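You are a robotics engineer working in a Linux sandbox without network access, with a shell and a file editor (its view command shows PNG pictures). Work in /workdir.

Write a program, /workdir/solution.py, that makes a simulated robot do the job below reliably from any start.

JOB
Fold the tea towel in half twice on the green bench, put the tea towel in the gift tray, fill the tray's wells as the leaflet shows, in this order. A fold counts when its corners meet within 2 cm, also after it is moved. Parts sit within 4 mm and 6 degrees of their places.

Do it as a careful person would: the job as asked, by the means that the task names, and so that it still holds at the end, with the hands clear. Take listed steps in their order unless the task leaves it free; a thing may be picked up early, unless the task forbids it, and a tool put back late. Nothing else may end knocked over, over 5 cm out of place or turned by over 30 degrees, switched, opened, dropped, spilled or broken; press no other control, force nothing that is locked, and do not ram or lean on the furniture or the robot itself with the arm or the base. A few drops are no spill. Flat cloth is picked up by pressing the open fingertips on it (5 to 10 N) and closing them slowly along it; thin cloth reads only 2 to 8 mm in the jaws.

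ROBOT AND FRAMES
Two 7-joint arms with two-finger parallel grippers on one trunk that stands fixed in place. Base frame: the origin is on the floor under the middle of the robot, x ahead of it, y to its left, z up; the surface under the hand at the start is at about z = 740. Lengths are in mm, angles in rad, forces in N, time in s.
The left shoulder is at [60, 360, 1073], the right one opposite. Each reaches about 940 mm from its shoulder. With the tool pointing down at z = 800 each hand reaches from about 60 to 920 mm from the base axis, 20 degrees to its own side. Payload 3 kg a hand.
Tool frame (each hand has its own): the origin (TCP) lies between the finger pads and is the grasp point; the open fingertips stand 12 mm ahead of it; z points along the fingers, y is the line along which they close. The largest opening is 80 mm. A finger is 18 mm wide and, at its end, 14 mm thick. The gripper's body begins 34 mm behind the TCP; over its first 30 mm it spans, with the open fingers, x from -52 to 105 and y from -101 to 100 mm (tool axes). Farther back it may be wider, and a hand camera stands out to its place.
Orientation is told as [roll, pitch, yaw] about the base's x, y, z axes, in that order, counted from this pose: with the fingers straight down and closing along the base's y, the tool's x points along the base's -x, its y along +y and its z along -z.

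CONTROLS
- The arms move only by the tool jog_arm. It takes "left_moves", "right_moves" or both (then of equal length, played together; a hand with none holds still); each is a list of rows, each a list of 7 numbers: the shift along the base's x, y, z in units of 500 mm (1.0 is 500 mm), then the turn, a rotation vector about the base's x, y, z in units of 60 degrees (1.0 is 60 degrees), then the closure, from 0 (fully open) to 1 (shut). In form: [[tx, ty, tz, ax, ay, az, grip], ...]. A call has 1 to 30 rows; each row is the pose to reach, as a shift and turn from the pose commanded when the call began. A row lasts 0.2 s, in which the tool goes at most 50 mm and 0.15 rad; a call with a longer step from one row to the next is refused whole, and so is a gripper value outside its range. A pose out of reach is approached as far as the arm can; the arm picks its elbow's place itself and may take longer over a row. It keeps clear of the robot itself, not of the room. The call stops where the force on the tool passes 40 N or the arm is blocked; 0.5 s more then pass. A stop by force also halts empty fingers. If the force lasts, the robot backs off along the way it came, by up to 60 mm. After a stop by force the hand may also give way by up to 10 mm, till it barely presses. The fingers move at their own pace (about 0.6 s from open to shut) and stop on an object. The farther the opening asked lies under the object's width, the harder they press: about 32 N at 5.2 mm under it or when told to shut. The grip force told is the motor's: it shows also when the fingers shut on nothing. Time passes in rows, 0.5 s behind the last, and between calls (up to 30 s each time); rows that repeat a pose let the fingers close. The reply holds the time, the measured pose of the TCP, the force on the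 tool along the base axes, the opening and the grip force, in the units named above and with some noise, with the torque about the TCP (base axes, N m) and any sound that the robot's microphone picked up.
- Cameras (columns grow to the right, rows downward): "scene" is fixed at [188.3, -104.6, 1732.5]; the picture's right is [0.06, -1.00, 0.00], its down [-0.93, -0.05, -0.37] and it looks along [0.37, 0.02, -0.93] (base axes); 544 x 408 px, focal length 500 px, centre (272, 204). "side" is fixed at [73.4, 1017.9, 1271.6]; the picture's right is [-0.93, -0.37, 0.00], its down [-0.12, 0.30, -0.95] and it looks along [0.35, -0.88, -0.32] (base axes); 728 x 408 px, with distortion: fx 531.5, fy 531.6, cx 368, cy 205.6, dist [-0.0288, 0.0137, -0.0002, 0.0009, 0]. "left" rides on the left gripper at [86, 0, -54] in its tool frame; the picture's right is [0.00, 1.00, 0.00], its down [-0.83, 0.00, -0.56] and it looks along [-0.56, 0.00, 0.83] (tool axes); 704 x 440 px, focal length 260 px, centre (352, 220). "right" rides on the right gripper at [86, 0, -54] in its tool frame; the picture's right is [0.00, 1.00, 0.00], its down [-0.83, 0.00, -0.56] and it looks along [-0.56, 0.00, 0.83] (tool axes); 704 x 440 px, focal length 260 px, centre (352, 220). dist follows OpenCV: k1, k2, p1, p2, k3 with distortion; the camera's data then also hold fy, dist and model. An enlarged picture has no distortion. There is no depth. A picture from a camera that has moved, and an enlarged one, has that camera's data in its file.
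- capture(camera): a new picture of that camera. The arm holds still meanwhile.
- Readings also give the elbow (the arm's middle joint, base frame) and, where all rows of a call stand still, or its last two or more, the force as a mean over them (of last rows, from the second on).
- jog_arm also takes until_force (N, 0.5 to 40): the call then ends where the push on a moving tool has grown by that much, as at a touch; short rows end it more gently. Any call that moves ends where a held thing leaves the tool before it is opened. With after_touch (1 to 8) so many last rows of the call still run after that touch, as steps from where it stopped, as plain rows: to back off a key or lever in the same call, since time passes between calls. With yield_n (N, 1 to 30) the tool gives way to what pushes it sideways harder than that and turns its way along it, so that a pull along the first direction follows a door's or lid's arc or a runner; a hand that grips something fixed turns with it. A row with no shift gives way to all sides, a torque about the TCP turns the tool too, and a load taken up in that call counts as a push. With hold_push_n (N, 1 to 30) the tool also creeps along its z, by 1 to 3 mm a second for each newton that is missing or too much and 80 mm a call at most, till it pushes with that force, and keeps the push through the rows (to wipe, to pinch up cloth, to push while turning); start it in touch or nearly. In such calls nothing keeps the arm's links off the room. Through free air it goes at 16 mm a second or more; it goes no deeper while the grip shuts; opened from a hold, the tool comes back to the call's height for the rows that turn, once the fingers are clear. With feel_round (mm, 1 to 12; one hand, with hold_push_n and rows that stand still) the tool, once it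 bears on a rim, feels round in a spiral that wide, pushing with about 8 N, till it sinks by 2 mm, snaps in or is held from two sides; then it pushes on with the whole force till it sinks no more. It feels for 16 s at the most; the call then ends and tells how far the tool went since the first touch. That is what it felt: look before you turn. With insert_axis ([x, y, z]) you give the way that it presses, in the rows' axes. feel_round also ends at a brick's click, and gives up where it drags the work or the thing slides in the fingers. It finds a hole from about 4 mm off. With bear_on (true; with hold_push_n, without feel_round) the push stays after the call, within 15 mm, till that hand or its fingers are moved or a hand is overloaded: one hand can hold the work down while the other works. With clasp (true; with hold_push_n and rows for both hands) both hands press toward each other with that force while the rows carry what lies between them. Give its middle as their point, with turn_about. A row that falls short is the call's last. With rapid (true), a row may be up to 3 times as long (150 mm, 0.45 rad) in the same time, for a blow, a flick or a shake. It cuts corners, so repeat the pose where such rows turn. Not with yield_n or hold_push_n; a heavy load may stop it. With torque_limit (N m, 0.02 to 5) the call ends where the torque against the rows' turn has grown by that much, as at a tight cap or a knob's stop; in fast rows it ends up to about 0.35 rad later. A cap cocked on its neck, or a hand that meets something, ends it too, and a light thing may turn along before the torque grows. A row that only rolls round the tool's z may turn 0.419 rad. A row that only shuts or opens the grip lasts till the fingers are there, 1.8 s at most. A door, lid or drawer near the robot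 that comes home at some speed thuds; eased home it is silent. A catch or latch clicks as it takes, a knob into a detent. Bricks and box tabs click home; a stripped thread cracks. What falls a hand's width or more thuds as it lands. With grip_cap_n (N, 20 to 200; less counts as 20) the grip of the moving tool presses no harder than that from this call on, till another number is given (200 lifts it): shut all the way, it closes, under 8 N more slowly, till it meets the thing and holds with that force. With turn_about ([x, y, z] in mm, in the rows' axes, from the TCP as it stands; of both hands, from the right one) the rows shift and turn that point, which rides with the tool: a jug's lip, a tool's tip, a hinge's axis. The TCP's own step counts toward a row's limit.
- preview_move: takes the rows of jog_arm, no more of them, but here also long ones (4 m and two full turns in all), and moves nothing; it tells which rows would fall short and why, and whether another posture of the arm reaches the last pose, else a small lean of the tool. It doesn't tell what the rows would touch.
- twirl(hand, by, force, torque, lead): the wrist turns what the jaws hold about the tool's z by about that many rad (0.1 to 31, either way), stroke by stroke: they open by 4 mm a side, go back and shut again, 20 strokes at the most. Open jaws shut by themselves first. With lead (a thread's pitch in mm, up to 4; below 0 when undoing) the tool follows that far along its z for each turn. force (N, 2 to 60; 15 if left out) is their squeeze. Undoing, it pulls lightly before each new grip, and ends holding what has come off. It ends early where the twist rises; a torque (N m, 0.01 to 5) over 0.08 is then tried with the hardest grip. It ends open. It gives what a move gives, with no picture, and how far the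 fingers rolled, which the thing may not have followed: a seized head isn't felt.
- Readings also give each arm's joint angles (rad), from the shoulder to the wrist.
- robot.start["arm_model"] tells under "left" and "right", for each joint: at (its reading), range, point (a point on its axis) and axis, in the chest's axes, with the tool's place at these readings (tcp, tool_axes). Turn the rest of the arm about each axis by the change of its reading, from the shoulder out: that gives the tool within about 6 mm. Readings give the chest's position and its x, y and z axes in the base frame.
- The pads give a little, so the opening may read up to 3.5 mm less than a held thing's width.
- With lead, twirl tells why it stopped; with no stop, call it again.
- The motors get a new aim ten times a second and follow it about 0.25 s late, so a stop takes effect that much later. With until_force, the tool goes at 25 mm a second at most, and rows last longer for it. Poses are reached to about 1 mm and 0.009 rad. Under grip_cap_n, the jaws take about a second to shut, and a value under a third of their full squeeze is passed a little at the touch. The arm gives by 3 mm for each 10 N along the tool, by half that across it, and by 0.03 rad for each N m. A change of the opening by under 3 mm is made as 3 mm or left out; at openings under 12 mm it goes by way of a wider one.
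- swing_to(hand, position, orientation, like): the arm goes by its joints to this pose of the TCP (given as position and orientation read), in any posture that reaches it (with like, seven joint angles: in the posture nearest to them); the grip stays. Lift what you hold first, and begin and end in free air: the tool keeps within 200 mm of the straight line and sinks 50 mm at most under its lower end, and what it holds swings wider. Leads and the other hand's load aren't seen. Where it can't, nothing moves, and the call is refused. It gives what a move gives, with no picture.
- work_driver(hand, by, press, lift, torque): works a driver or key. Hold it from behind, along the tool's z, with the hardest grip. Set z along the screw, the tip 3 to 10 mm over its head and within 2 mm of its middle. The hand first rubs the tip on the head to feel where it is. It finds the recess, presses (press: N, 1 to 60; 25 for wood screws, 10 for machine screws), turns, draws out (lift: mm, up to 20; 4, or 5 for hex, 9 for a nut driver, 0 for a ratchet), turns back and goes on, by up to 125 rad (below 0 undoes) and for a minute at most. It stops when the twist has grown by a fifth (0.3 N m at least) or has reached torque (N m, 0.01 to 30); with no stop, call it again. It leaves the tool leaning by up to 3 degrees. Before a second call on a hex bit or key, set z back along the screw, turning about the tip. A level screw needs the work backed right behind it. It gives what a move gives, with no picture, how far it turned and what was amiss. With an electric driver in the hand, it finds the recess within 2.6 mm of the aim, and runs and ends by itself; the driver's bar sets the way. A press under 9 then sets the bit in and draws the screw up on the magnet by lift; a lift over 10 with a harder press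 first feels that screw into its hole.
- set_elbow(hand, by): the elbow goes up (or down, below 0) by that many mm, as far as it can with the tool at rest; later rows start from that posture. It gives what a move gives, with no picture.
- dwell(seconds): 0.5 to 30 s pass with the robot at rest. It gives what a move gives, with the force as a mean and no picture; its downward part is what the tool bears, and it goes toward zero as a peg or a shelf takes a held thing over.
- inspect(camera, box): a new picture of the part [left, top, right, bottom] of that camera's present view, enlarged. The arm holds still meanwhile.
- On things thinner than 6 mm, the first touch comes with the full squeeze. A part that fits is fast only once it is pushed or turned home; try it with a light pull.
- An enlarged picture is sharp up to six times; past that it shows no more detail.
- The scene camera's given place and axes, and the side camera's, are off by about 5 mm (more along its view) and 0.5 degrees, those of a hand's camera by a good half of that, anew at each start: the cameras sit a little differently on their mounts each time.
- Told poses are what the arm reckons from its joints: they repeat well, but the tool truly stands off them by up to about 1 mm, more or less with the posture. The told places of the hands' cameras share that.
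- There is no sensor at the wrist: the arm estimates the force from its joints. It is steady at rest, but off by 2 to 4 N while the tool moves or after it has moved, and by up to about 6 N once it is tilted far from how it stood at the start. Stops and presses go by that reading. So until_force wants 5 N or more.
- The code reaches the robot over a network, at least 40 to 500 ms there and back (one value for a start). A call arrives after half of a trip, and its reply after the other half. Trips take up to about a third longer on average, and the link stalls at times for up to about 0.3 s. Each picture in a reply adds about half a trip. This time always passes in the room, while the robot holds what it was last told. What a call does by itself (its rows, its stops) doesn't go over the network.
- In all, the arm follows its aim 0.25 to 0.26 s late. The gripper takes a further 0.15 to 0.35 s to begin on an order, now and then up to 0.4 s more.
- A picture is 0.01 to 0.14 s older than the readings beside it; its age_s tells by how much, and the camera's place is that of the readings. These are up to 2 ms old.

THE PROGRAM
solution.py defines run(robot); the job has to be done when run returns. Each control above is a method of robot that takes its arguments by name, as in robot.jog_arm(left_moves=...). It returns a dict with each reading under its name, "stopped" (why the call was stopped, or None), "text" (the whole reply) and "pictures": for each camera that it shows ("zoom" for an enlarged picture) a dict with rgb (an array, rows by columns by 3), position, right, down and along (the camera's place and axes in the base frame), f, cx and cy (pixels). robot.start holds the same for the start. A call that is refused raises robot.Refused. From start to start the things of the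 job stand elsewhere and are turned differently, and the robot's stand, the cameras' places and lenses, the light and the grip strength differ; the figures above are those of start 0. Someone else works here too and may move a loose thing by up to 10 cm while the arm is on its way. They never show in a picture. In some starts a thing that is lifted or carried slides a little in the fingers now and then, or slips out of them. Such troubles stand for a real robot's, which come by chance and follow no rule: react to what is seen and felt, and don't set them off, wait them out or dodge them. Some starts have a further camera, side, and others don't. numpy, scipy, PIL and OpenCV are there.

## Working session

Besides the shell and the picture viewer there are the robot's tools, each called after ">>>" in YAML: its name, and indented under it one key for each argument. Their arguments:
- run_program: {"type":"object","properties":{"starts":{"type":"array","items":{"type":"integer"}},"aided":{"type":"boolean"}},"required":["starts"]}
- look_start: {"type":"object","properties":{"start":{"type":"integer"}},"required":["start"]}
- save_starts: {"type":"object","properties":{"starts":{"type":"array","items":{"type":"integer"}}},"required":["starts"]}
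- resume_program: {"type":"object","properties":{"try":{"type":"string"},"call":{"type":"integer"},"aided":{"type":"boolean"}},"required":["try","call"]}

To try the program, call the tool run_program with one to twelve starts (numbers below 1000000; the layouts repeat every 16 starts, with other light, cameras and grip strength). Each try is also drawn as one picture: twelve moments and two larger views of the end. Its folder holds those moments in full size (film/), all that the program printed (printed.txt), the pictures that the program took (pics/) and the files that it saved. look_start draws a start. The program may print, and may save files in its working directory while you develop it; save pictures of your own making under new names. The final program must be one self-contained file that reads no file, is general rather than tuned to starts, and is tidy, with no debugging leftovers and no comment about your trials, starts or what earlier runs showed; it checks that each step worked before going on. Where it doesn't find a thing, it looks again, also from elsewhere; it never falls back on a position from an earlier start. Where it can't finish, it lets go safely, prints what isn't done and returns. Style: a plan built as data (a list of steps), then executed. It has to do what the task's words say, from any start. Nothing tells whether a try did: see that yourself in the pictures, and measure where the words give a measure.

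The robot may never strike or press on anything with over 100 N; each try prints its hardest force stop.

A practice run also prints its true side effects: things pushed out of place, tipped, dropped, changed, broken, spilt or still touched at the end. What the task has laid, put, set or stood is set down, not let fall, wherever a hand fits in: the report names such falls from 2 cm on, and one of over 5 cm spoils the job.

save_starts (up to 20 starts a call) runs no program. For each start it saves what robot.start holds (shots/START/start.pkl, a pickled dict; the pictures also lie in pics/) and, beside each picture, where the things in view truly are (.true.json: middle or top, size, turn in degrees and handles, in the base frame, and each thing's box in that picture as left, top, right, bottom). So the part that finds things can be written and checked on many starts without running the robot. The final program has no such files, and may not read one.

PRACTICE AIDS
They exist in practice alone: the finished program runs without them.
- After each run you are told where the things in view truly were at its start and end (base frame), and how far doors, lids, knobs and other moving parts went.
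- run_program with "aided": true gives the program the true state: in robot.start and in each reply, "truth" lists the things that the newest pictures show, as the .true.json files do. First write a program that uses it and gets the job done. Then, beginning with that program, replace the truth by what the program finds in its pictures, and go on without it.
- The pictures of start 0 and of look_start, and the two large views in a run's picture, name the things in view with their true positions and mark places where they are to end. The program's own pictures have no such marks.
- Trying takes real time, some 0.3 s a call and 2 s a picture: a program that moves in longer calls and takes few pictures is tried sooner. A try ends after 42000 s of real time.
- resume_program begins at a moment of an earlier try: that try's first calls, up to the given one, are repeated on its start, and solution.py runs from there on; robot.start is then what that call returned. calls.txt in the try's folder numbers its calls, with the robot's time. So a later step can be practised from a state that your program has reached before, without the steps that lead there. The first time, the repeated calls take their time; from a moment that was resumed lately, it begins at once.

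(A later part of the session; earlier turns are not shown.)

```bash
cd /workdir; cat src/a_base.py src/b_see.py
```

```text
"""Fold the tea towel twice, lay it in the gift tray and fill the tray's wells.

Lengths are in mm and angles in rad, in the base frame.  A pose is the vector
[x, y, z, yaw, lean_x, lean_y]: the hand is turned by yaw about the vertical
and its fingers then swing from straight down towards (lean_x, lean_y).
"""
import contextlib
import functools
import itertools
import math
from collections import Counter, namedtuple

import cv2
import numpy as np
from scipy import ndimage, optimize, signal, sparse
from scipy.sparse.csgraph import dijkstra
from scipy.spatial.transform import Rotation

HANDS = ('left', 'right')
SHOULDER = {'left': np.array([60.0, 360.0]), 'right': np.array([60.0, -360.0])}
BENCH = 740.0           # height of the bench top
TOUCH = BENCH + 13      # height of the TCP with the fingertips on the bench
REACH = 765.0           # from the shoulder, fingers straight down on the bench
WRIST_TRAVEL = 2.65     # to either side of its middle
FINGERS_DOWN = np.diag([-1.0, 1.0, -1.0])


class Trouble(Exception):
    """A step did not have the effect that it should have."""


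# ---------------------------------------------------------------- geometry

def vec(*values):
    return np.array(values, float)


def norm(v):
    return float(np.linalg.norm(v))


def unit(v):
    return np.asarray(v, float) / max(norm(v), 1e-9)


def heading(angle):
    return vec(math.cos(angle), math.sin(angle))


def angle_of(v):
    return math.atan2(v[1], v[0])


def across(v):
    return vec(-v[1], v[0])


def nearest_turn(angle, to, period=2 * math.pi):
    return angle + period * round((to - angle) / period)


def pose(xy, z, yaw=0.0, lean=(0.0, 0.0)):
    return vec(xy[0], xy[1], z, yaw, lean[0], lean[1])


def shifted(p, dx=0.0, dy=0.0, dz=0.0):
    return p + vec(dx, dy, dz, 0, 0, 0)


def at_height(p, z):
    return shifted(p, dz=z - p[2])


def tool_axes(p):
    turn = Rotation.from_rotvec([p[5], -p[4], 0]) * Rotation.from_rotvec([0, 0, p[3]])
    return turn.as_matrix() @ FINGERS_DOWN


def read_axes(orientation):
    return Rotation.from_euler('xyz', orientation).as_matrix() @ FINGERS_DOWN


def reach_limits(z):
    """How near to and far from its shoulder a hand gets at this height, fingers straight down."""
    return (np.interp(z, [760, 830, 980, 1100], [250, 325, 325, 200]),
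            np.interp(z, [900, 1100, 1250, 1350], [REACH, 735, 665, 595]))


def within_reach(hand, p):
    out = p[:2] - SHOULDER[hand]
    nearest, farthest = reach_limits(p[2])
    return nearest - 25 < norm(out) - 170 * p[4:] @ unit(out) < farthest + 5


def airborne(hand, xy, z, yaw=0.0, lean=(0.0, 0.0)):
    """A pose that leans further outwards or inwards as far as the arm needs to get there."""
    out = np.asarray(xy, float) - SHOULDER[hand]
    wrist = norm(out) - 200 * unit(out) @ lean
    more = np.clip((wrist - np.clip(wrist, *reach_limits(z))) / 200, -0.5, 0.7)
    most = np.interp(norm(out), [290, 560, 800], [0.05, 0.42, 1.2]) + max(0.0, z - 770) / 600
    return pose(xy, z, yaw, lean + unit(out) * min(more, most - unit(out) @ lean))


def raised(hand, p, z):
    return airborne(hand, p[:2], z, p[3], p[4:])


def easy_yaw(hand, xy):
    """The yaw that has the wrist in the middle of its travel."""
    return angle_of(np.asarray(xy)[:2] - SHOULDER[hand]) + (-0.785 if hand == 'left' else 0.785)


# ---------------------------------------------------------------- the robot

def rows_for(change, step):
    """How many rows a change of pose takes."""
    return math.ceil(max(norm(change[:3]) / step, (abs(change[3]) + norm(change[4:])) / 0.14, 1) - 1e-6)


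class Arms:
    """Moves the hands along poses and keeps their latest readings."""

    def __init__(self, robot):
        self.robot = robot
        self.reading = dict(robot.start)
        self.aim = {hand: pose((0, 0), 0) for hand in HANDS}
        self.aim = {hand: self.measured(hand) for hand in HANDS}
        self.opening = {hand: 80.0 if self.width(hand) > 40 else 0.0 for hand in HANDS}

    def width(self, hand):
        return float(self.reading[hand + '_width'])

    def holds(self, hand):
        return self.opening[hand] == 0 and self.width(hand) > 0.6

    def force(self, hand):
        return np.array(self.reading[hand + '_ft_force'], float)

    def measured(self, hand):
        axes = read_axes(self.reading[hand + '_orientation'])
        lean = unit(axes[:2, 2]) * math.acos(min(1.0, -axes[2, 2]))
        rest = Rotation.from_rotvec([-lean[1], lean[0], 0]).as_matrix() @ axes
        yaw = nearest_turn(angle_of(-rest[:2, 0]), self.aim[hand][3])
        return vec(*self.reading[hand + '_position'], yaw, *lean)

    def jog(self, steps, **options):
        """One call: steps maps a hand to its rows, each a pose and an opening."""
        moves = {}
        for hand, rows in steps.items():
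            start = self.aim[hand]
            back = tool_axes(start).T
            moves[hand + '_moves'] = [
                [*map(float, (p[:3] - start[:3]) / 500),
                 *map(float, Rotation.from_matrix(tool_axes(p) @ back).as_rotvec() / (math.pi / 3)),
                 float(np.clip(1 - opening / 80, 0, 1))]
                for p, opening in rows]
        reply = self.robot.jog_arm(**moves, **options)
        self.reading.update(reply)
        cut_short = reply['stopped'] or 'hold_push_n' in options or 'out of reach' in reply['text']
        for hand, rows in steps.items():
            self.aim[hand], self.opening[hand] = rows[-1][0].copy(), rows[-1][1]
            here = self.measured(hand)
            if 'hold_push_n' in options:
                self.aim[hand] = shifted(here, dz=-0.3 * max(0.0, self.force(hand)[2]))
            elif cut_short or norm(here[:3] - self.aim[hand][:3]) > 8:
                self.aim[hand] = here
        return reply['stopped']

    def move(self, step=45.0, rest=0, opening=None, options=None, **ways):
        """Takes each named hand through its poses, together; tells what stopped them."""
        ways = {hand: [self.aim[hand], *np.atleast_2d(way)] for hand, way in ways.items()}
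        rows = {hand: [] for hand in ways}
        for leg in range(1, len(next(iter(ways.values())))):
            spans = [way[leg] - way[leg - 1] for way in ways.values()]
            count = max(rows_for(span, step) for span in spans)
            for hand, span in zip(ways, spans):
                rows[hand] += [ways[hand][leg - 1] + span * (i + 1) / count for i in range(count)]
        for hand in rows:
            width = self.opening[hand] if opening is None else opening
            rows[hand] = [(p, width) for p in rows[hand] + rows[hand][-1:] * rest]
        while any(rows.values()):
            count = min(30, *(self.rows_in_one_call(hand, rows[hand]) for hand in rows))
            stopped = self.jog({hand: rows[hand][:count] for hand in rows}, **(options or {}))
            if stopped:
                return stopped
            rows = {hand: rows[hand][count:] for hand in rows}
            if any(left and rows_for(left[0][0] - self.aim[hand], 49) > 1 for hand, left in rows.items()):
                return 'out of reach'
        return None

    def rows_in_one_call(self, hand, rows):
        turned = [abs(p[3] - self.aim[hand][3]) > 2.6 for p, _ in rows]
        return turned.index(True) if any(turned) else len(rows)

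    def go(self, within=12.0, **how):
        """A move that has to arrive."""
        stopped = self.move(**how)
        for hand in HANDS:
            if hand in how:
                miss = norm(self.measured(hand)[:3] - np.atleast_2d(how[hand])[-1][:3])
                if miss > within:
                    raise Trouble(f'the {hand} hand stayed {miss:.0f} mm short: {stopped}')

    def rise(self, by, *hands):
        self.move(**{hand: raised(hand, self.aim[hand], self.aim[hand][2] + by) for hand in hands})

    def swing(self, hand, target):
        """Goes by the joints to a pose in free air, into the posture with the elbow straight up."""
        orientation = Rotation.from_matrix(tool_axes(target) @ FINGERS_DOWN).as_euler('xyz')
        mirror, bearing = -1 if hand == 'left' else 1, angle_of(target[:2] - SHOULDER[hand])
        with contextlib.suppress(self.robot.Refused):
            self.reading.update(self.robot.swing_to(
                hand=hand, position=target[:3].tolist(), orientation=orientation.tolist(),
                like=[mirror * bearing, -0.2, 0, 2.2, 0, 1.1, float(mirror * (bearing - target[3]))]))
            self.aim[hand] = target.copy()
            self.aim[hand] = self.measured(hand)

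    def untwist(self, *hands, most=0.6):
        """Brings back elbows that have wandered round to the side; the hands have to be in free air."""
        for hand in hands:
            if abs(self.reading[hand + '_joint angles'][2]) > most:
                self.swing(hand, self.aim[hand])

    def set_jaws(self, opening, *hands, **options):
        self.jog({hand: [(self.aim[hand], opening)] for hand in hands}, **options)


# ---------------------------------------------------------------- pictures

class Picture:
    """A hand camera's picture, with colours measured against the bench's green."""

    def __init__(self, data, opening=80.0, cast=None, mount=np.zeros(6)):
        self.told = np.array([data[key] for key in ('position', 'right', 'down', 'along')], float)
        self.remount(mount)
        self.f, self.centre = float(data['f']), vec(data['cx'], data['cy'])
        self.rgb = np.asarray(data['rgb'])[..., :3]
        red, green, blue = np.log(cv2.GaussianBlur(self.rgb.astype(np.float32), (0, 0), 0.7) + 5).T
        self.colours = np.stack([(red + green + blue) / 3, green - (red + blue) / 2, blue - red]).T.copy()
        bench = (np.abs(self.colours[..., 1] - 0.21) < 0.08) & (np.abs(self.colours[..., 2] + 0.05) < 0.25)
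        if cast is None or bench.mean() > 0.15:
            cast = np.median(self.colours[bench], axis=0) - vec(0, 0.21, 0) if bench.any() else vec(4.6, 0, 0)
        self.cast = cast
        self.colours -= cast.astype(np.float32)
        rows, columns = np.indices(self.rgb.shape[:2])
        side, low = np.abs(columns - self.centre[0]) / self.f, (rows - self.centre[1]) / self.f
        fingers = (low > 0.27) & (side > opening / 200 - 0.04) & (side < opening / 200 + 0.8 * low)
        self.clear = (~fingers & (low < 0.78)).astype(np.float32)

    def remount(self, mount):
        """Corrects the camera's told place by a shift and a turn in its own axes."""
        self.position = self.told[0] + mount[:3] @ self.told[1:]
        self.axes = Rotation.from_rotvec(mount[3:]).as_matrix() @ self.told[1:]

    def pixels(self, points):
        seen = (np.asarray(points, float) - self.position) @ self.axes.T
        return self.centre + self.f * seen[..., :2] / np.maximum(seen[..., 2:], 1e-3)

    def on_level(self, pixels, z):
        rays = (np.asarray(pixels, float) - self.centre) / self.f @ self.axes[:2] + self.axes[2]
        return (self.position + rays * (z - self.position[2]) / rays[..., 2:])[..., :2]

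    def sample(self, xy, z):
        """Lightness, greenness, blueness and visibility at a 2-d array of places."""
        points = np.concatenate([xy, np.broadcast_to(z, xy.shape[:-1])[..., None]], axis=-1)
        at = np.clip(self.pixels(points) - 0.5, -9999, 9999).astype(np.float32)
        colours = cv2.remap(self.colours, at, None, cv2.INTER_LINEAR)
        return (*colours.transpose(2, 0, 1), cv2.remap(self.clear, at, None, cv2.INTER_LINEAR) > 0.99)


class TopView:
    """A picture redrawn as seen from straight above, on one level."""

    def __init__(self, picture, low, high, z=BENCH + 2, step=2.0):
        self.low, self.step = np.asarray(low, float), step
        self.xy = np.stack(np.meshgrid(np.arange(low[0], high[0], step),
                                       np.arange(low[1], high[1], step), indexing='ij'), axis=-1)
        self.light, self.green, self.blue, self.seen = picture.sample(self.xy, z)

    def disc(self, radius):
        size = 2 * max(1, round(radius / self.step)) + 1
        return cv2.getStructuringElement(cv2.MORPH_ELLIPSE, (size, size))

    def grow(self, mask, by):
        change = cv2.dilate if by > 0 else cv2.erode
        return change(mask.astype(np.uint8), self.disc(abs(by))) > 0

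    def at(self, layer, xy):
        index = np.round((np.asarray(xy) - self.low) / self.step).astype(int)
        index = np.clip(index, 0, np.array(layer.shape) - 1)
        return layer[index[..., 0], index[..., 1]]

    def highest(self, layer, radius):
        return cv2.dilate(layer, self.disc(radius))

    def easiest_track(self, toil, start, end):
        """The places along the way from start to end over which the least toil adds up."""
        index = np.arange(toil.size).reshape(toil.shape)
        places = self.xy.reshape(-1, 2)
        here = np.repeat(index[:-1, 1:-1].ravel(), 4)
        there = here + np.resize([1, toil.shape[1] - 1, toil.shape[1], toil.shape[1] + 1], len(here))
        costs = np.linalg.norm(places[here] - places[there], axis=1) * (toil.flat[here] + toil.flat[there])
        _, onwards = dijkstra(sparse.csr_matrix((costs, (here, there)), shape=(toil.size, toil.size)),
                              directed=False, indices=self.at(index, end), return_predecessors=True)
        track = [self.at(index, start)]
        while onwards[track[-1]] >= 0:
            track.append(onwards[track[-1]])
        return np.array([start, *ndimage.gaussian_filter1d(places[track], 2, axis=0)[1:-1], end])

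    def bench(self):
        return self.seen & (np.abs(self.green - 0.21) < 0.09) & (np.abs(self.blue) < 0.2)

    def circles(self, radius):
        """How much of a circle's edge shows around each place: 1 for all the way round."""
        edges = sum((ndimage.sobel(layer, 0) + 1j * ndimage.sobel(layer, 1)) ** 2
                    for layer in (self.light, 2 * self.green, self.blue)) / (8 * self.step) ** 2
        edges *= self.seen / (np.abs(edges) + 0.02 ** 2)
        steps = np.arange(-round(radius / self.step) - 3, round(radius / self.step) + 4) * self.step
        offsets = steps[:, None] + 1j * steps
        ring = np.exp(-((np.abs(offsets) - radius) / self.step) ** 2)
        return signal.fftconvolve(edges, ring / ring.sum() * np.exp(-2j * np.angle(offsets)), 'same').real

    def share(self, mask, radius):
        """The part of a disc around each place that the mask covers."""
        disc = self.disc(radius).astype(np.float32)
        return cv2.filter2D(mask.astype(np.float32), -1, disc / disc.sum())

    def towel(self):
        """The largest patch that is not green and is crossed by blue stripes."""
        plain = self.seen & (self.green < 0.105) & (self.blue > -0.4)
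        white = ndimage.minimum_filter(np.where(plain, self.blue, 9), round(30 / self.step))
        stripes = plain & (self.blue > 0.06) & (self.blue > white + 0.14) & (white < 0.08)
        stripes = self.grow(self.grow(stripes, -1), 1)
        woven = self.grow(self.grow(stripes, 32), -8)
        patches, count = ndimage.label(self.grow(self.grow(plain & woven, -2), 2))
        if not count:
            return patches > 0
        best = np.argmax(ndimage.sum(stripes, patches, range(1, count + 1))) + 1
        return ndimage.binary_fill_holes(self.grow(self.grow(patches == best, 4), -4))


def find_bench(pictures):
    """The x of the bench's near edge and the y of its left and right edges."""
    views = [TopView(p, (100, -1000), (1000, 1000), BENCH, 4.0) for p in pictures]
    patches, count = ndimage.label(views[0].grow(np.any([v.bench() for v in views], axis=0), -4))
    if not count:
        raise Trouble('the green bench is not in view')
    top = patches == np.argmax(np.bincount(patches.ravel())[1:]) + 1
    x, y = views[0].xy[:, 0, 0], views[0].xy[0, :, 1]
    near = np.median(x[top.argmax(axis=0)][top.any(axis=0)]) + 8
    front = top[(x > near + 20) & (x < near + 250)]
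    return near, np.median(y[::-1][front[:, ::-1].argmax(axis=1)]) - 4, np.median(y[front.argmax(axis=1)]) + 2


def find_mount(sightings, z):
    """The camera's correction that makes all sightings (picture, pixel) of each mark agree."""
    def misfit(mount):
        gaps = [mount / np.repeat([8.0, 0.015], 3)]
        for mark in sightings:
            for picture, _ in mark:
                picture.remount(mount)
            places = np.array([picture.on_level(pixel, z) for picture, pixel in mark])
            gaps.append((places - places.mean(axis=0)).ravel())
        return np.concatenate(gaps)

    return optimize.least_squares(misfit, np.zeros(6), x_scale=np.repeat([1, 0.002], 3), loss='soft_l1').x
```

```bash
cd /workdir; cat src/c_parts.py src/d_cloth.py src/e_cell.py
```

```text
# ---------------------------------------------------------------- the parts and the tray

# A part is known by its round top: that circle's radius, its height and its colour.
Kind = namedtuple('Kind', 'name radius height girth colour')
Part = namedtuple('Part', 'kind xy foot')

FLASK = Kind('pocket flask', 16.4, 159.0, 24.5,
             lambda v: (np.abs(v.green - 0.02) < 0.09) & (np.abs(v.blue) < 0.15) & (v.light > -0.3))
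TIN = Kind('tea tin', 21.4, 68.7, 21.5, lambda v: (v.blue < -0.7) & (v.green > 0.17))
CUP = Kind('copper cup', 24.6, 61.0, 25.5, lambda v: (v.green < 0.13) & (v.blue < 0.15))

# The leaflet: with the wells on the right they hold, from the far end, these parts.
LEAFLET = (FLASK, TIN, CUP, CUP)
WELL_RADII = (24.7, 21.1, 22.0, 22.0)
WELL_PITCH = 68.0
TRAY_FLOOR, WELL_RIM, TRAY_RIM = BENCH + 4, BENCH + 25, BENCH + 35


def find_circle(picture, near, z, radius, colour=None, within=12.0):
    """The middle of a level circle that lies close to a place, or None."""
    view = TopView(picture, near - radius - within - 8, near + radius + within + 8, z, 0.7)
    score = view.circles(radius) * (np.linalg.norm(view.xy - near, axis=-1) < within)
    peak = np.maximum(score - 0.8 * score.max(), 0)
    if score.max() < 0.42:
        return None
    middle = view.low + view.step * vec(*ndimage.center_of_mass(peak))
    if colour and colour(view)[np.linalg.norm(view.xy - middle, axis=-1) < radius - 4].mean() < 0.6:
        return None
    return middle


def find_parts(pictures, low, high, tray, stood):
    """The upright parts whose tops show at the same place in two pictures; less will do where one was stood."""
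    parts = []
    for kind in dict.fromkeys(LEAFLET):
        views = [TopView(picture, low, high, BENCH + 2 + kind.height) for picture in pictures]
        scores = [v.circles(kind.radius) * v.share(v.seen & kind.colour(v), kind.radius - 4) * (1 - 0.45 * v.towel())
                  for v in views]
        agreed = np.sort([ndimage.maximum_filter(score, 3) for score in scores], axis=0)[-2]
        agreed += 0.15 * np.any([np.linalg.norm(views[0].xy - xy, axis=-1) < 10 for xy in stood[kind]], axis=0)
        total = np.sum(scores, axis=0)
        for _ in range(LEAFLET.count(kind)):
            if agreed.max() > 0.36:
                best = np.unravel_index(np.argmax(total * (agreed > 0.9 * agreed.max())), total.shape)
                xy = views[0].xy[best]
                parts.append(Part(kind, xy, TRAY_FLOOR if tray.covers(xy) else BENCH))
                agreed[np.linalg.norm(views[0].xy - xy, axis=-1) < 45] = 0
    return parts


class Tray:
    """The gift tray, found by its teal strip of wells."""

    def __init__(self, pictures, low, high):
        views = [TopView(picture, low, high, WELL_RIM) for picture in pictures]
        view = views[0]
        teal = sum(v.seen & (np.abs(v.blue - 0.35) < 0.15) & (np.abs(v.green - 0.17) < 0.08) for v in views)
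        patches, count = ndimage.label(view.grow(teal >= 2, 6))
        strip = (teal >= 2) & (patches == 1 + np.argmax(np.bincount(patches.ravel(), minlength=2)[1:]))
        if not count or strip.sum() < 500:
            raise Trouble('the gift tray is not in view')
        middle, sides, degrees = cv2.minAreaRect(view.xy[strip].astype(np.float32))
        if not (255 < max(sides) < 290 and 55 < min(sides) < 95):
            raise Trouble('the gift tray is not wholly in view')
        self.strip = vec(*middle)
        self.along = heading(math.radians(degrees) + (0 if sides[0] > sides[1] else math.pi / 2))
        green = np.any([v.bench() for v in views], axis=0)
        beside = self.strip + np.linspace(-90, 90, 10)[:, None] * self.along
        if view.at(green, beside + 110 * across(self.along)).sum() > view.at(green, beside - 110 * across(self.along)).sum():
            self.along = -self.along
        self.wells = [self.strip + (1.5 - i) * WELL_PITCH * self.along for i in range(len(LEAFLET))]
        self.compartment = self.strip + 139 * across(self.along)

    def covers(self, xy, margin=0.0):
        offsets = xy - self.strip
        return ((np.abs(offsets @ self.along) < 140 + margin)
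                & (np.abs(offsets @ across(self.along) - 102) < 143 + margin))

    def corners(self):
        return np.array([self.strip + a * self.along + b * across(self.along) for a in (-140, 140) for b in (-41, 245)])

    def holds(self, part, well, within=12.0):
        return part.kind is LEAFLET[well] and norm(part.xy - self.wells[well]) < within


class Relief:
    """How high the things on the bench stand, for keeping the hand off them."""

    def __init__(self, pictures, low, high, tray, parts):
        views = [TopView(picture, low, high, BENCH, 4.0) for picture in pictures]
        self.view = view = views[0]
        self.tray, self.parts = tray, parts
        known = tray.covers(view.xy, 12) | np.any([v.bench() for v in views], axis=0)
        for part in parts:
            known |= np.linalg.norm(view.xy - part.xy, axis=-1) < 60
        towel = view.grow(np.any([v.towel() for v in views], axis=0), 8) & ~known
        other = view.grow(view.grow(view.grow(~known & ~towel, -8), 40), -32)
        sloping = np.minimum(260, 10 + 2.2 * view.step * ndimage.distance_transform_edt(other))
        self.fixed = BENCH + np.maximum(other * sloping, 60 * towel)
        self.fixed[tray.covers(view.xy, 3)] = TRAY_RIM

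    def is_filled(self, well):
        return any(self.tray.holds(part, well) for part in self.parts)

    def loose_parts(self):
        return [part for part in self.parts if not any(self.tray.holds(part, well) for well in range(len(LEAFLET)))]

    def without(self, taken, slope=8):
        """The heights with one part taken away; they fall off steeply beside each thing."""
        heights = self.fixed
        for part in self.parts:
            if part is not taken:
                gap = np.linalg.norm(self.view.xy - part.xy, axis=-1) - part.kind.girth - 3
                heights = np.maximum(heights, part.foot + part.kind.height - slope * np.maximum(gap, 0))
        return heights


# ---------------------------------------------------------------- the towel's outline

LONG, SHORT = 450.0, 320.0      # the towel's sides
TWO_SHEETS = 1.65               # the least that a pleat reads in the jaws
FOUR_SHEETS = 3.25              # and a pleat of two layers
CHECK = 39.0                    # from stripe to stripe


class Outline:
    """The towel's silhouette on the bench."""

    def __init__(self, view):
        self.view, self.mask = view, np.pad(view.towel()[1:-1, 1:-1], 1)
        self.points = view.xy[self.mask]
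        if len(self.points) * view.step ** 2 < 1200:
            raise Trouble('the towel is not in view')
        self.area = len(self.points) * view.step ** 2
        self.depth = ndimage.distance_transform_edt(self.mask) * view.step
        self.middle = self.points.mean(axis=0)

    def thickest(self):
        score = self.depth[self.mask] - 0.3 * np.linalg.norm(self.points - self.middle, axis=1)
        return self.points[np.argmax(score)]

    def tip(self, outwards, around=None, within=90.0):
        """The sharp point that reaches farthest outwards, and the way into the cloth from it."""
        angle = 2 * math.pi * self.view.share(self.mask, 40)
        rim = self.mask & (self.depth < 1.5 * self.view.step)
        if around is not None:
            rim &= np.linalg.norm(self.view.xy - around, axis=-1) < within
        if rim.sum() < 10:
            raise Trouble('no corner of the towel is where it should lie')
        score = self.view.xy[rim] @ outwards - 70 * np.maximum(angle[rim], 1.2) - 25 * angle[rim]
        tip = self.view.xy[rim][np.argmax(score)]
        close = self.points[np.linalg.norm(self.points - tip, axis=1) < 70]
        return tip, unit(close.mean(axis=0) - tip)

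    def fill(self, tip, radius=45.0):
        """The angle that the cloth takes up around a tip."""
        close = np.linalg.norm(self.points - tip, axis=1) < radius
        return 2 * close.sum() * self.view.step ** 2 / radius ** 2

    def cross_section(self, spot, direction):
        """The middle and half the width of the cloth along a line through spot."""
        steps = np.arange(70.0)
        runs = [np.argmin(np.append(self.view.at(self.mask, spot + side * steps[:, None] * direction), False))
                for side in (1, -1)]
        return spot + direction * np.clip((runs[0] - runs[1]) / 2, -15, 15), sum(runs) / 2

    def edges(self, spot, direction, band=30.0):
        """The two places where a band through spot leaves the cloth, the one ahead last."""
        steps = np.arange(-LONG, LONG, 0.5)
        lines = spot + np.linspace(-band / 2, band / 2, 15)[:, None, None] * across(direction)
        inside = self.view.at(self.mask, lines + steps[:, None] * direction)
        if not inside.any(axis=1).all():
            raise Trouble('the towel does not lie as expected')
        return (spot + steps[inside.argmax(axis=1)].mean() * direction,
                spot + steps[::-1][inside[:, ::-1].argmax(axis=1)].mean() * direction)

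    def weave(self, spot, radius=50.0):
        """The direction of the stripes around a spot, up to a quarter turn."""
        offsets = self.view.xy - spot
        weights = np.exp(-2 * (offsets ** 2).sum(axis=-1) / radius ** 2) * (self.depth > 4)
        close = weights > 0.02
        if close.sum() < 50:
            raise Trouble('the towel does not lie as expected')
        blue = weights[close] * (self.view.blue[close] - np.average(self.view.blue[close], weights=weights[close]))
        angles = np.arange(90) * math.pi / 90
        waves = np.exp(2j * math.pi / CHECK * offsets[close] @ [np.cos(angles), np.sin(angles)])
        return angles[np.argmax(np.abs(blue @ waves).reshape(2, 45).sum(axis=0))]

    def box(self):
        """Middle, long axis (pointing left), length and width of the box around it."""
        middle, (a, b), degrees = cv2.minAreaRect(self.points.astype(np.float32))
        angle = math.radians(degrees) + (0 if a >= b else math.pi / 2)
        return vec(*middle), heading(nearest_turn(angle, math.pi / 2, math.pi)), max(a, b), min(a, b)

    def corner(self, outwards, around=None):
        """The middle of what reaches farthest outwards, be it sharp or blunt."""
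        points = self.points if around is None else self.points[np.linalg.norm(self.points - around, axis=1) < 80]
        if len(points) < 50:
            raise Trouble('no corner of the towel is where it should lie')
        return points[points @ outwards > (points @ outwards).max() - 3].mean(axis=0)

    def bisectors(self):
        """Out through the near right, near left, far left and far right corner."""
        axis = self.box()[1]
        return [unit(a * axis + b * across(axis)) for a, b in ((-1, 1), (1, 1), (1, -1), (-1, -1))]

    def corners(self):
        return np.array([self.corner(outwards) for outwards in self.bisectors()])

    def bluntness(self, corner):
        """Below zero for a corner that lies open, above it for one that is turned up or under."""
        return self.fill(corner, 30) - 2.22

    def lies_flat(self):
        """Whether it lies across the bench with its full sides and diagonals and with square corners."""
        corners = self.corners()
        sides = np.linalg.norm(corners - np.roll(corners, -1, axis=0), axis=1)
        diagonals = np.linalg.norm(corners[:2] - corners[2:], axis=1)
        return (self.area > 0.99 * LONG * SHORT and abs(self.box()[1][0]) < 0.3
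                and np.abs(sides - (LONG, SHORT, LONG, SHORT) - 5).max() < 14
                and diagonals.mean() > math.hypot(LONG, SHORT) - 6.5
                and max(map(self.bluntness, corners)) < 0)

    def lies_folded(self):
        _, _, length, width = self.box()
        return 0.82 * length * width < self.area < 0.58 * LONG * SHORT and length < SHORT + 40

    def whole(self):
        """Whether the picture goes on all round the towel."""
        return (self.view.grow(self.mask, 6) & ~self.view.seen).sum() * self.view.step ** 2 < 300


# ---------------------------------------------------------------- the job

WORK_DEPTH = 428.0      # from the bench's near edge; the leaflet stands behind
OUTWARDS = {'left': vec(0, 1), 'right': vec(0, -1)}


class Cell:
    """The robot at its bench: what is known of the place, and how to look at it."""

    def __init__(self, robot):
        self.robot, self.arms = robot, Arms(robot)
        self.cast = {hand: None for hand in HANDS}
        self.mount = {hand: np.zeros(6) for hand in HANDS}
        self.near = self.left_edge = self.right_edge = None

    def picture(self, hand):
        data = self.robot.capture(camera=hand)['pictures'][hand]
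        picture = Picture(data, self.arms.width(hand), self.cast[hand], self.mount[hand])
        self.cast[hand] = picture.cast
        return picture

    def rest_pose(self, hand):
        return pose((380, 660) if hand == 'left' else (420, -330), 1080)

    def viewpoint(self, hand, xy, height, yaw=0.0, ahead=0.3):
        """A pose with the camera at this height over the bench and xy well in view."""
        at = np.asarray(xy) + (86 - ahead * height) * heading(yaw)
        return airborne(hand, at, BENCH + height - 54, yaw)

    def travel(self, opening=None, **targets):
        """Takes the hands up, over and down to their poses."""
        ways = {}
        for hand, target in targets.items():
            here = self.arms.aim[hand]
            z = max(min(here[2], 1000), min(target[2], 1000), BENCH + 100)
            ways[hand] = [raised(hand, here, max(z, here[2])), raised(hand, target, max(z, target[2])),
                          shifted(target, dz=12 * (target[2] < z)), target]
        self.arms.go(rest=1, opening=opening, **ways)

    def rest(self, *hands):
        """Takes empty hands out of the way."""
        for hand in hands:
            try:
                self.travel(opening=80, **{hand: self.rest_pose(hand)})
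            except Trouble:
                self.arms.swing(hand, self.rest_pose(hand))
            self.arms.untwist(hand)

    def survey(self):
        self.arms.go(left=pose((370, 450), 1150, 0, (-0.12, 0)),
                     right=pose((370, -170), 1150, 0, (-0.12, 0)), opening=80, rest=1)
        pictures = [self.picture(hand) for hand in HANDS]
        self.near, self.left_edge, self.right_edge = find_bench(pictures)
        return pictures
```

```bash
cd /workdir; sed -n 1,260p src/f_job.py
```

```text
# Where to pinch, the line along which the fingers close, their opening, the way in which
# the cloth leads from there to the other hand, and whether the fingertips stand on it.
Pinch = namedtuple('Pinch', 'spot closing opening lead on_cloth', defaults=[True])


class Pair(namedtuple('Pair', 'middle angle span lean')):
    """Both hands on a line that runs from the right to the left one, cameras outwards, leaning apart."""

    @classmethod
    def through(cls, right, left, lean):
        line = left - right
        return cls((right + left) / 2, nearest_turn(angle_of(line), math.pi / 2), norm(line), lean)

    def at(self, x, y, angle=math.pi / 2):
        return self._replace(middle=vec(x, y), angle=angle)

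    def closer(self, by):
        return self._replace(span=self.span - 2 * by)

    @property
    def ahead(self):
        return -across(heading(self.angle))

    def poses(self, high, ahead=0.0, tip=0.0):
        """The hands this high over the bench, shifted and with the fingers tipped across their line."""
        poses = {}
        for hand, side in zip(HANDS, (1, -1)):
            out = side * heading(self.angle)
            poses[hand] = airborne(hand, self.middle + ahead * self.ahead + out * self.span / 2, TOUCH + high,
                                   self.angle - (math.pi if hand == 'left' else 0),
                                   tip * self.ahead - self.lean * out)
        return poses


class Towel:
    """Looking at the towel and handling it; it is always laid by drawing it along as it comes down."""

    def __init__(self, cell, tray):
        self.cell, self.arms = cell, cell.arms
        near_hem = max(cell.near + np.interp(cell.near, [330, 430], [45, 35]), 305)
        self.hems = {-1: near_hem, 1: near_hem + SHORT}
        reach = SHOULDER['right'][1] + math.sqrt(REACH ** 2 - (self.hems[1] - 40 - SHOULDER['right'][0]) ** 2)
        self.tray_side = tray.corners()[:, 1].max()
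        self.right_y = min(max(min(reach - 20, reach / 2 + 15), self.tray_side + 65), cell.left_edge - 530)
        self.middle = vec(near_hem + SHORT / 2, self.right_y + LONG / 2)
        self.gathered = {}

    # -- looking

    def outline(self, hand, level=BENCH + 2, step=1.5):
        cell = self.cell
        return Outline(TopView(cell.picture(hand), (cell.near - 20, cell.right_edge),
                               (cell.near + WORK_DEPTH, cell.left_edge + 20), level, step))

    def overview(self, xy, height=420.0):
        """The outline from above, by the right hand's camera unless that hand holds the towel."""
        cell = self.cell
        if self.arms.holds('right'):
            cell.travel(left=cell.viewpoint('left', xy, height, ahead=0.45))
            return self.outline('left')
        cell.travel(opening=80, left=cell.rest_pose('left'),
                    right=cell.viewpoint('right', (xy[0], min(xy[1], self.right_y + 130)), height, ahead=0.5))
        self.arms.untwist(*HANDS)
        return self.outline('right')

    def find(self):
        """Looks from one place after another until the whole towel shows."""
        outlines = []
        for shift in (0, 0), (-60, -330), (90, 0), (90, -330):
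            with contextlib.suppress(Trouble):
                outlines.append(self.overview(self.middle + shift))
                if outlines[-1].whole():
                    break
        if not outlines:
            raise Trouble('the towel is nowhere to be seen')
        return max(outlines, key=lambda outline: outline.area)

    def packet(self, xy, floor):
        """The outline of the twice folded towel, seen from straight above its fold."""
        cell = self.cell
        cell.travel(opening=80, left=cell.rest_pose('left'), right=cell.viewpoint('right', xy, 280, math.pi / 2, 0.45))
        self.arms.untwist(*HANDS)
        return self.outline('right', floor + 4, 1.0)

    def close_look(self, places, yaws):
        cell = self.cell
        cell.travel(**{hand: cell.viewpoint(hand, xy, 200, yaws[hand]) for hand, xy in places.items()})
        return {hand: self.outline(hand) for hand in places}

    # -- the fingers on the cloth

    def stance(self, hand, pinch, turn=0.0):
        """The pose for a pinch, leaning only about the line along which the fingers close."""
        out = pinch.spot - SHOULDER[hand]
        side = across(pinch.closing) * math.copysign(1, across(pinch.closing) @ out)
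        lean = min(0.55, max(0.0, norm(out) - REACH) / 170 / max(0.2, side @ unit(out)))
        easy = easy_yaw(hand, pinch.spot)
        if lean > 0.22:
            yaw = nearest_turn(angle_of(-side), easy)
        else:
            yaw = nearest_turn(angle_of(side), easy - np.clip(turn / 2, -0.85, 0.85), math.pi)
        return pose(pinch.spot, TOUCH + 5 + 7 * lean, yaw, side * lean)

    def touch_down(self, hands):
        """Sinks slowly until the fingertips bear on the bench or on a pile of cloth."""
        aims = self.arms.aim
        while hands:
            stopped = self.arms.move(step=1, options={'until_force': 14},
                                     **{hand: at_height(aims[hand], TOUCH - 1 + 7 * norm(aims[hand][4:])) for hand in hands})
            others = [hand for hand in hands if stopped and hand not in stopped]
            hands = others if len(others) < len(hands) else []

    def press(self, strokes, push):
        """With the fingertips pressed down, takes each hand through its shifts and openings."""
        self.touch_down(list(strokes))
        rows = {}
        for hand, stroke in strokes.items():
            start = self.arms.aim[hand]
            rows[hand] = [(start, self.arms.opening[hand])] * 2
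            rows[hand] += [(shifted(start, *shift), opening) for shift, opening in stroke]
        return self.arms.jog(rows, hold_push_n=push)

    def pleat(self, hands):
        """Closes the fingers along the cloth, so that it rises between them."""
        self.gathered.update({hand: self.arms.opening[hand] for hand in hands})
        if self.press({hand: [(vec(0, 0), self.gathered[hand] * part) for part in np.linspace(0.8, 0, 5)]
                       for hand in hands}, 9.0):
            self.arms.set_jaws(0, *hands)

    def unpleat(self, slides):
        """Presses the pleats down and strokes them open while the hands slide so far; then rises."""
        self.press({hand: [(slide * part, self.gathered[hand] * part) for part in np.linspace(0.2, 1, 5)]
                    for hand, slide in slides.items()}, 8.0)
        self.arms.rise(50, *slides)

    def take_hold(self, hands, least=TWO_SHEETS, lift=22.0):
        """Pleats the cloth and tries the hold with a small lift; a hand with too little tries again, wider."""
        arms, stances = self.arms, dict(self.arms.aim)
        for attempt in range(3):
            if attempt:
                arms.opening.update({hand: min(80.0, self.gathered[hand] + 10) for hand in hands})
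                arms.move(step=5, rest=1, **{hand: stances[hand] for hand in hands})
            self.pleat(hands)
            arms.move(step=8, rest=2, **{hand: at_height(arms.aim[hand], TOUCH + lift) for hand in hands})
            hands = [hand for hand in hands if arms.width(hand) < least]
            if not hands:
                return
        raise Trouble('the towel does not come between the fingers')

    def clasp(self, hand, end):
        """Closes the fingers, on the way to a pose, on cloth that already stands between them."""
        start, opening = self.arms.aim[hand], self.arms.opening[hand]
        self.arms.jog({hand: [(end + (start - end) * min(1, part * 1.3), opening * part)
                              for part in (*np.linspace(0.9, 0, 10), 0, 0)]})

    def pinch(self, pinches, rise=0.0):
        """Pinches the cloth up; tells for each hand the yaw that has it leading inwards."""
        stances, yaws = {}, {}
        for hand, pinch in pinches.items():
            turn = nearest_turn(angle_of(-OUTWARDS[hand]) - angle_of(pinch.lead), 0)
            stances[hand] = shifted(self.stance(hand, pinch, turn), dz=rise if pinch.on_cloth else 0)
            easy = easy_yaw(hand, self.middle + OUTWARDS[hand] * LONG / 2)
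            yaws[hand] = np.clip(stances[hand][3] + turn, easy - WRIST_TRAVEL + 0.5, easy + WRIST_TRAVEL - 0.5)
            self.arms.opening[hand] = pinch.opening
        self.cell.travel(**stances)
        pressed = [hand for hand, pinch in pinches.items() if pinch.on_cloth]
        if pressed:
            self.take_hold(pressed)
        for hand in pinches.keys() - pressed:
            self.arms.move(step=1, **{hand: shifted(stances[hand], dz=-3.7)})
            self.arms.set_jaws(0, hand)
            self.gathered[hand] = 45.0
        if not all(TWO_SHEETS < self.arms.width(hand) < 20 for hand in pinches):
            raise Trouble('the towel is not between the fingers')
        return yaws

    def check_hold(self, *hands):
        for hand in hands:
            if not self.arms.holds(hand):
                raise Trouble(f'the towel has slipped out of the {hand} hand')

    def let_go(self, *hands):
        """Opens just above the bench and rises."""
        arms = self.arms
        hands = [hand for hand in hands if arms.opening[hand] < 80]
        if hands:
            arms.move(**{hand: at_height(arms.aim[hand], max(arms.aim[hand][2], TOUCH + 7)) for hand in hands})
            arms.set_jaws(80, *hands)
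            arms.rise(50, *hands)

    # -- carrying it by its tips

    def lift(self, starts):
        rises = {}
        for hand, start in starts.items():
            here = self.arms.aim[hand]
            rises[hand] = airborne(hand, here[:2], (here[2] + start[2]) / 2, here[3])
        self.arms.go(step=40, rest=2, within=25, **{hand: [rises[hand], starts[hand]] for hand in starts})
        self.check_hold(*starts)

    def path(self, hand, end, way, length, drag):
        """The poses that lay hanging cloth of this length behind the hand."""
        profile = [(length + drag, length + 15), (length, length - 30), (length / 2, length / 2 - 18),
                   (35, 24), (0, 10)]
        return [airborne(hand, end[:2] - way * back, TOUCH + high, end[3]) for back, high in profile]

    def path_over_edge(self, hand, end):
        """The poses that let the towel down in front of the bench and draw it in over the edge."""
        near = self.cell.near
        profile = [(max(near, 330), SHORT), (near - 33, SHORT), (near - 33, SHORT - 90), (near + 30, 130),
                   (near + 130, 70), (end[0] - 35, 24), (end[0], 10)]
        return [airborne(hand, (x, end[1]), TOUCH + high, end[3]) for x, high in profile]

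    def lay(self, hand, end, way, length, drag):
        """Lifts the towel clear and lays it, moving along way, until the hand is at end."""
        path = self.path(hand, end, way, length, drag)
        self.lift({hand: path[0]})
        self.arms.untwist(hand)
        self.arms.go(step=30, **{hand: path[1:]})
        self.check_hold(hand)

    def stretch_and_lay(self, yaws, way, inset, longest):
        """Pulls the hanging towel taut between the hands and lays it across the bench; tells their span."""
        arms = self.arms
        span = np.clip(norm(arms.aim['left'][:2] - arms.aim['right'][:2]) - 15, 300, longest - 15)
        end, drag = vec(self.hems[way], self.right_y) + inset, min(50, 72 - inset[0])
        ends = {'right': pose(end, 0, yaws['right']), 'left': pose(end + (0, span), 0, yaws['left'])}
        path = self.path_over_edge if way > 0 else functools.partial(self.path, way=vec(way, 0), length=SHORT - 20, drag=drag)
        self.lift({hand: path(hand, end)[0] for hand, end in ends.items()})
        arms.move(step=10, options={'until_force': 5.5}, left=shifted(arms.aim['left'], dy=longest - span))
        self.check_hold(*HANDS)
        taut = arms.aim['left'][1] - arms.aim['right'][1]
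        ends['left'][1] = ends['right'][1] + 0.96 * taut
        arms.go(step=30, within=20, **{hand: path(hand, end) for hand, end in ends.items()})
        self.check_hold(*HANDS)
        return taut

    def put_down(self):
        """Lays whatever the hands still hold on the free part of the bench and lets go."""
        arms = self.arms
        held = [hand for hand in HANDS if arms.holds(hand) and arms.aim[hand][2] > TOUCH + 130]
        self.let_go(*(hand for hand in HANDS if not arms.holds(hand) or arms.aim[hand][2] < TOUCH + 30))
        if len(held) == 2:
            middle = (arms.aim['left'][:2] + arms.aim['right'][:2]) / 2
            ends = {hand: arms.aim[hand][:2] - middle + (self.middle[0], max(middle[1], self.right_y + 130))
                    for hand in HANDS}
            arms.move(step=30, **{hand: [airborne(hand, ends[hand], z, arms.aim[hand][3])
                                         for z in (max(arms.aim[hand][2], 1000), TOUCH + 22)] for hand in HANDS})
        elif held:
            hand = held[0]
            self.cell.rest(HANDS[hand == 'left'])
            end = pose(self.middle + OUTWARDS[hand] * 160, 0, arms.aim[hand][3])
            start = airborne(hand, self.middle - OUTWARDS[hand] * 60, TOUCH + 420, end[3])
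            arms.move(step=30, **{hand: [airborne(hand, arms.aim[hand][:2], start[2], end[3]), start,
                                         airborne(hand, end[:2], TOUCH + 20, end[3])]})
        if any(arms.holds(hand) and arms.aim[hand][2] > TOUCH + 45 for hand in HANDS):
            arms.move(step=30, **{hand: airborne(hand, arms.aim[hand][:2], TOUCH + 40, arms.aim[hand][3])
                                  for hand in HANDS if arms.holds(hand)})
```

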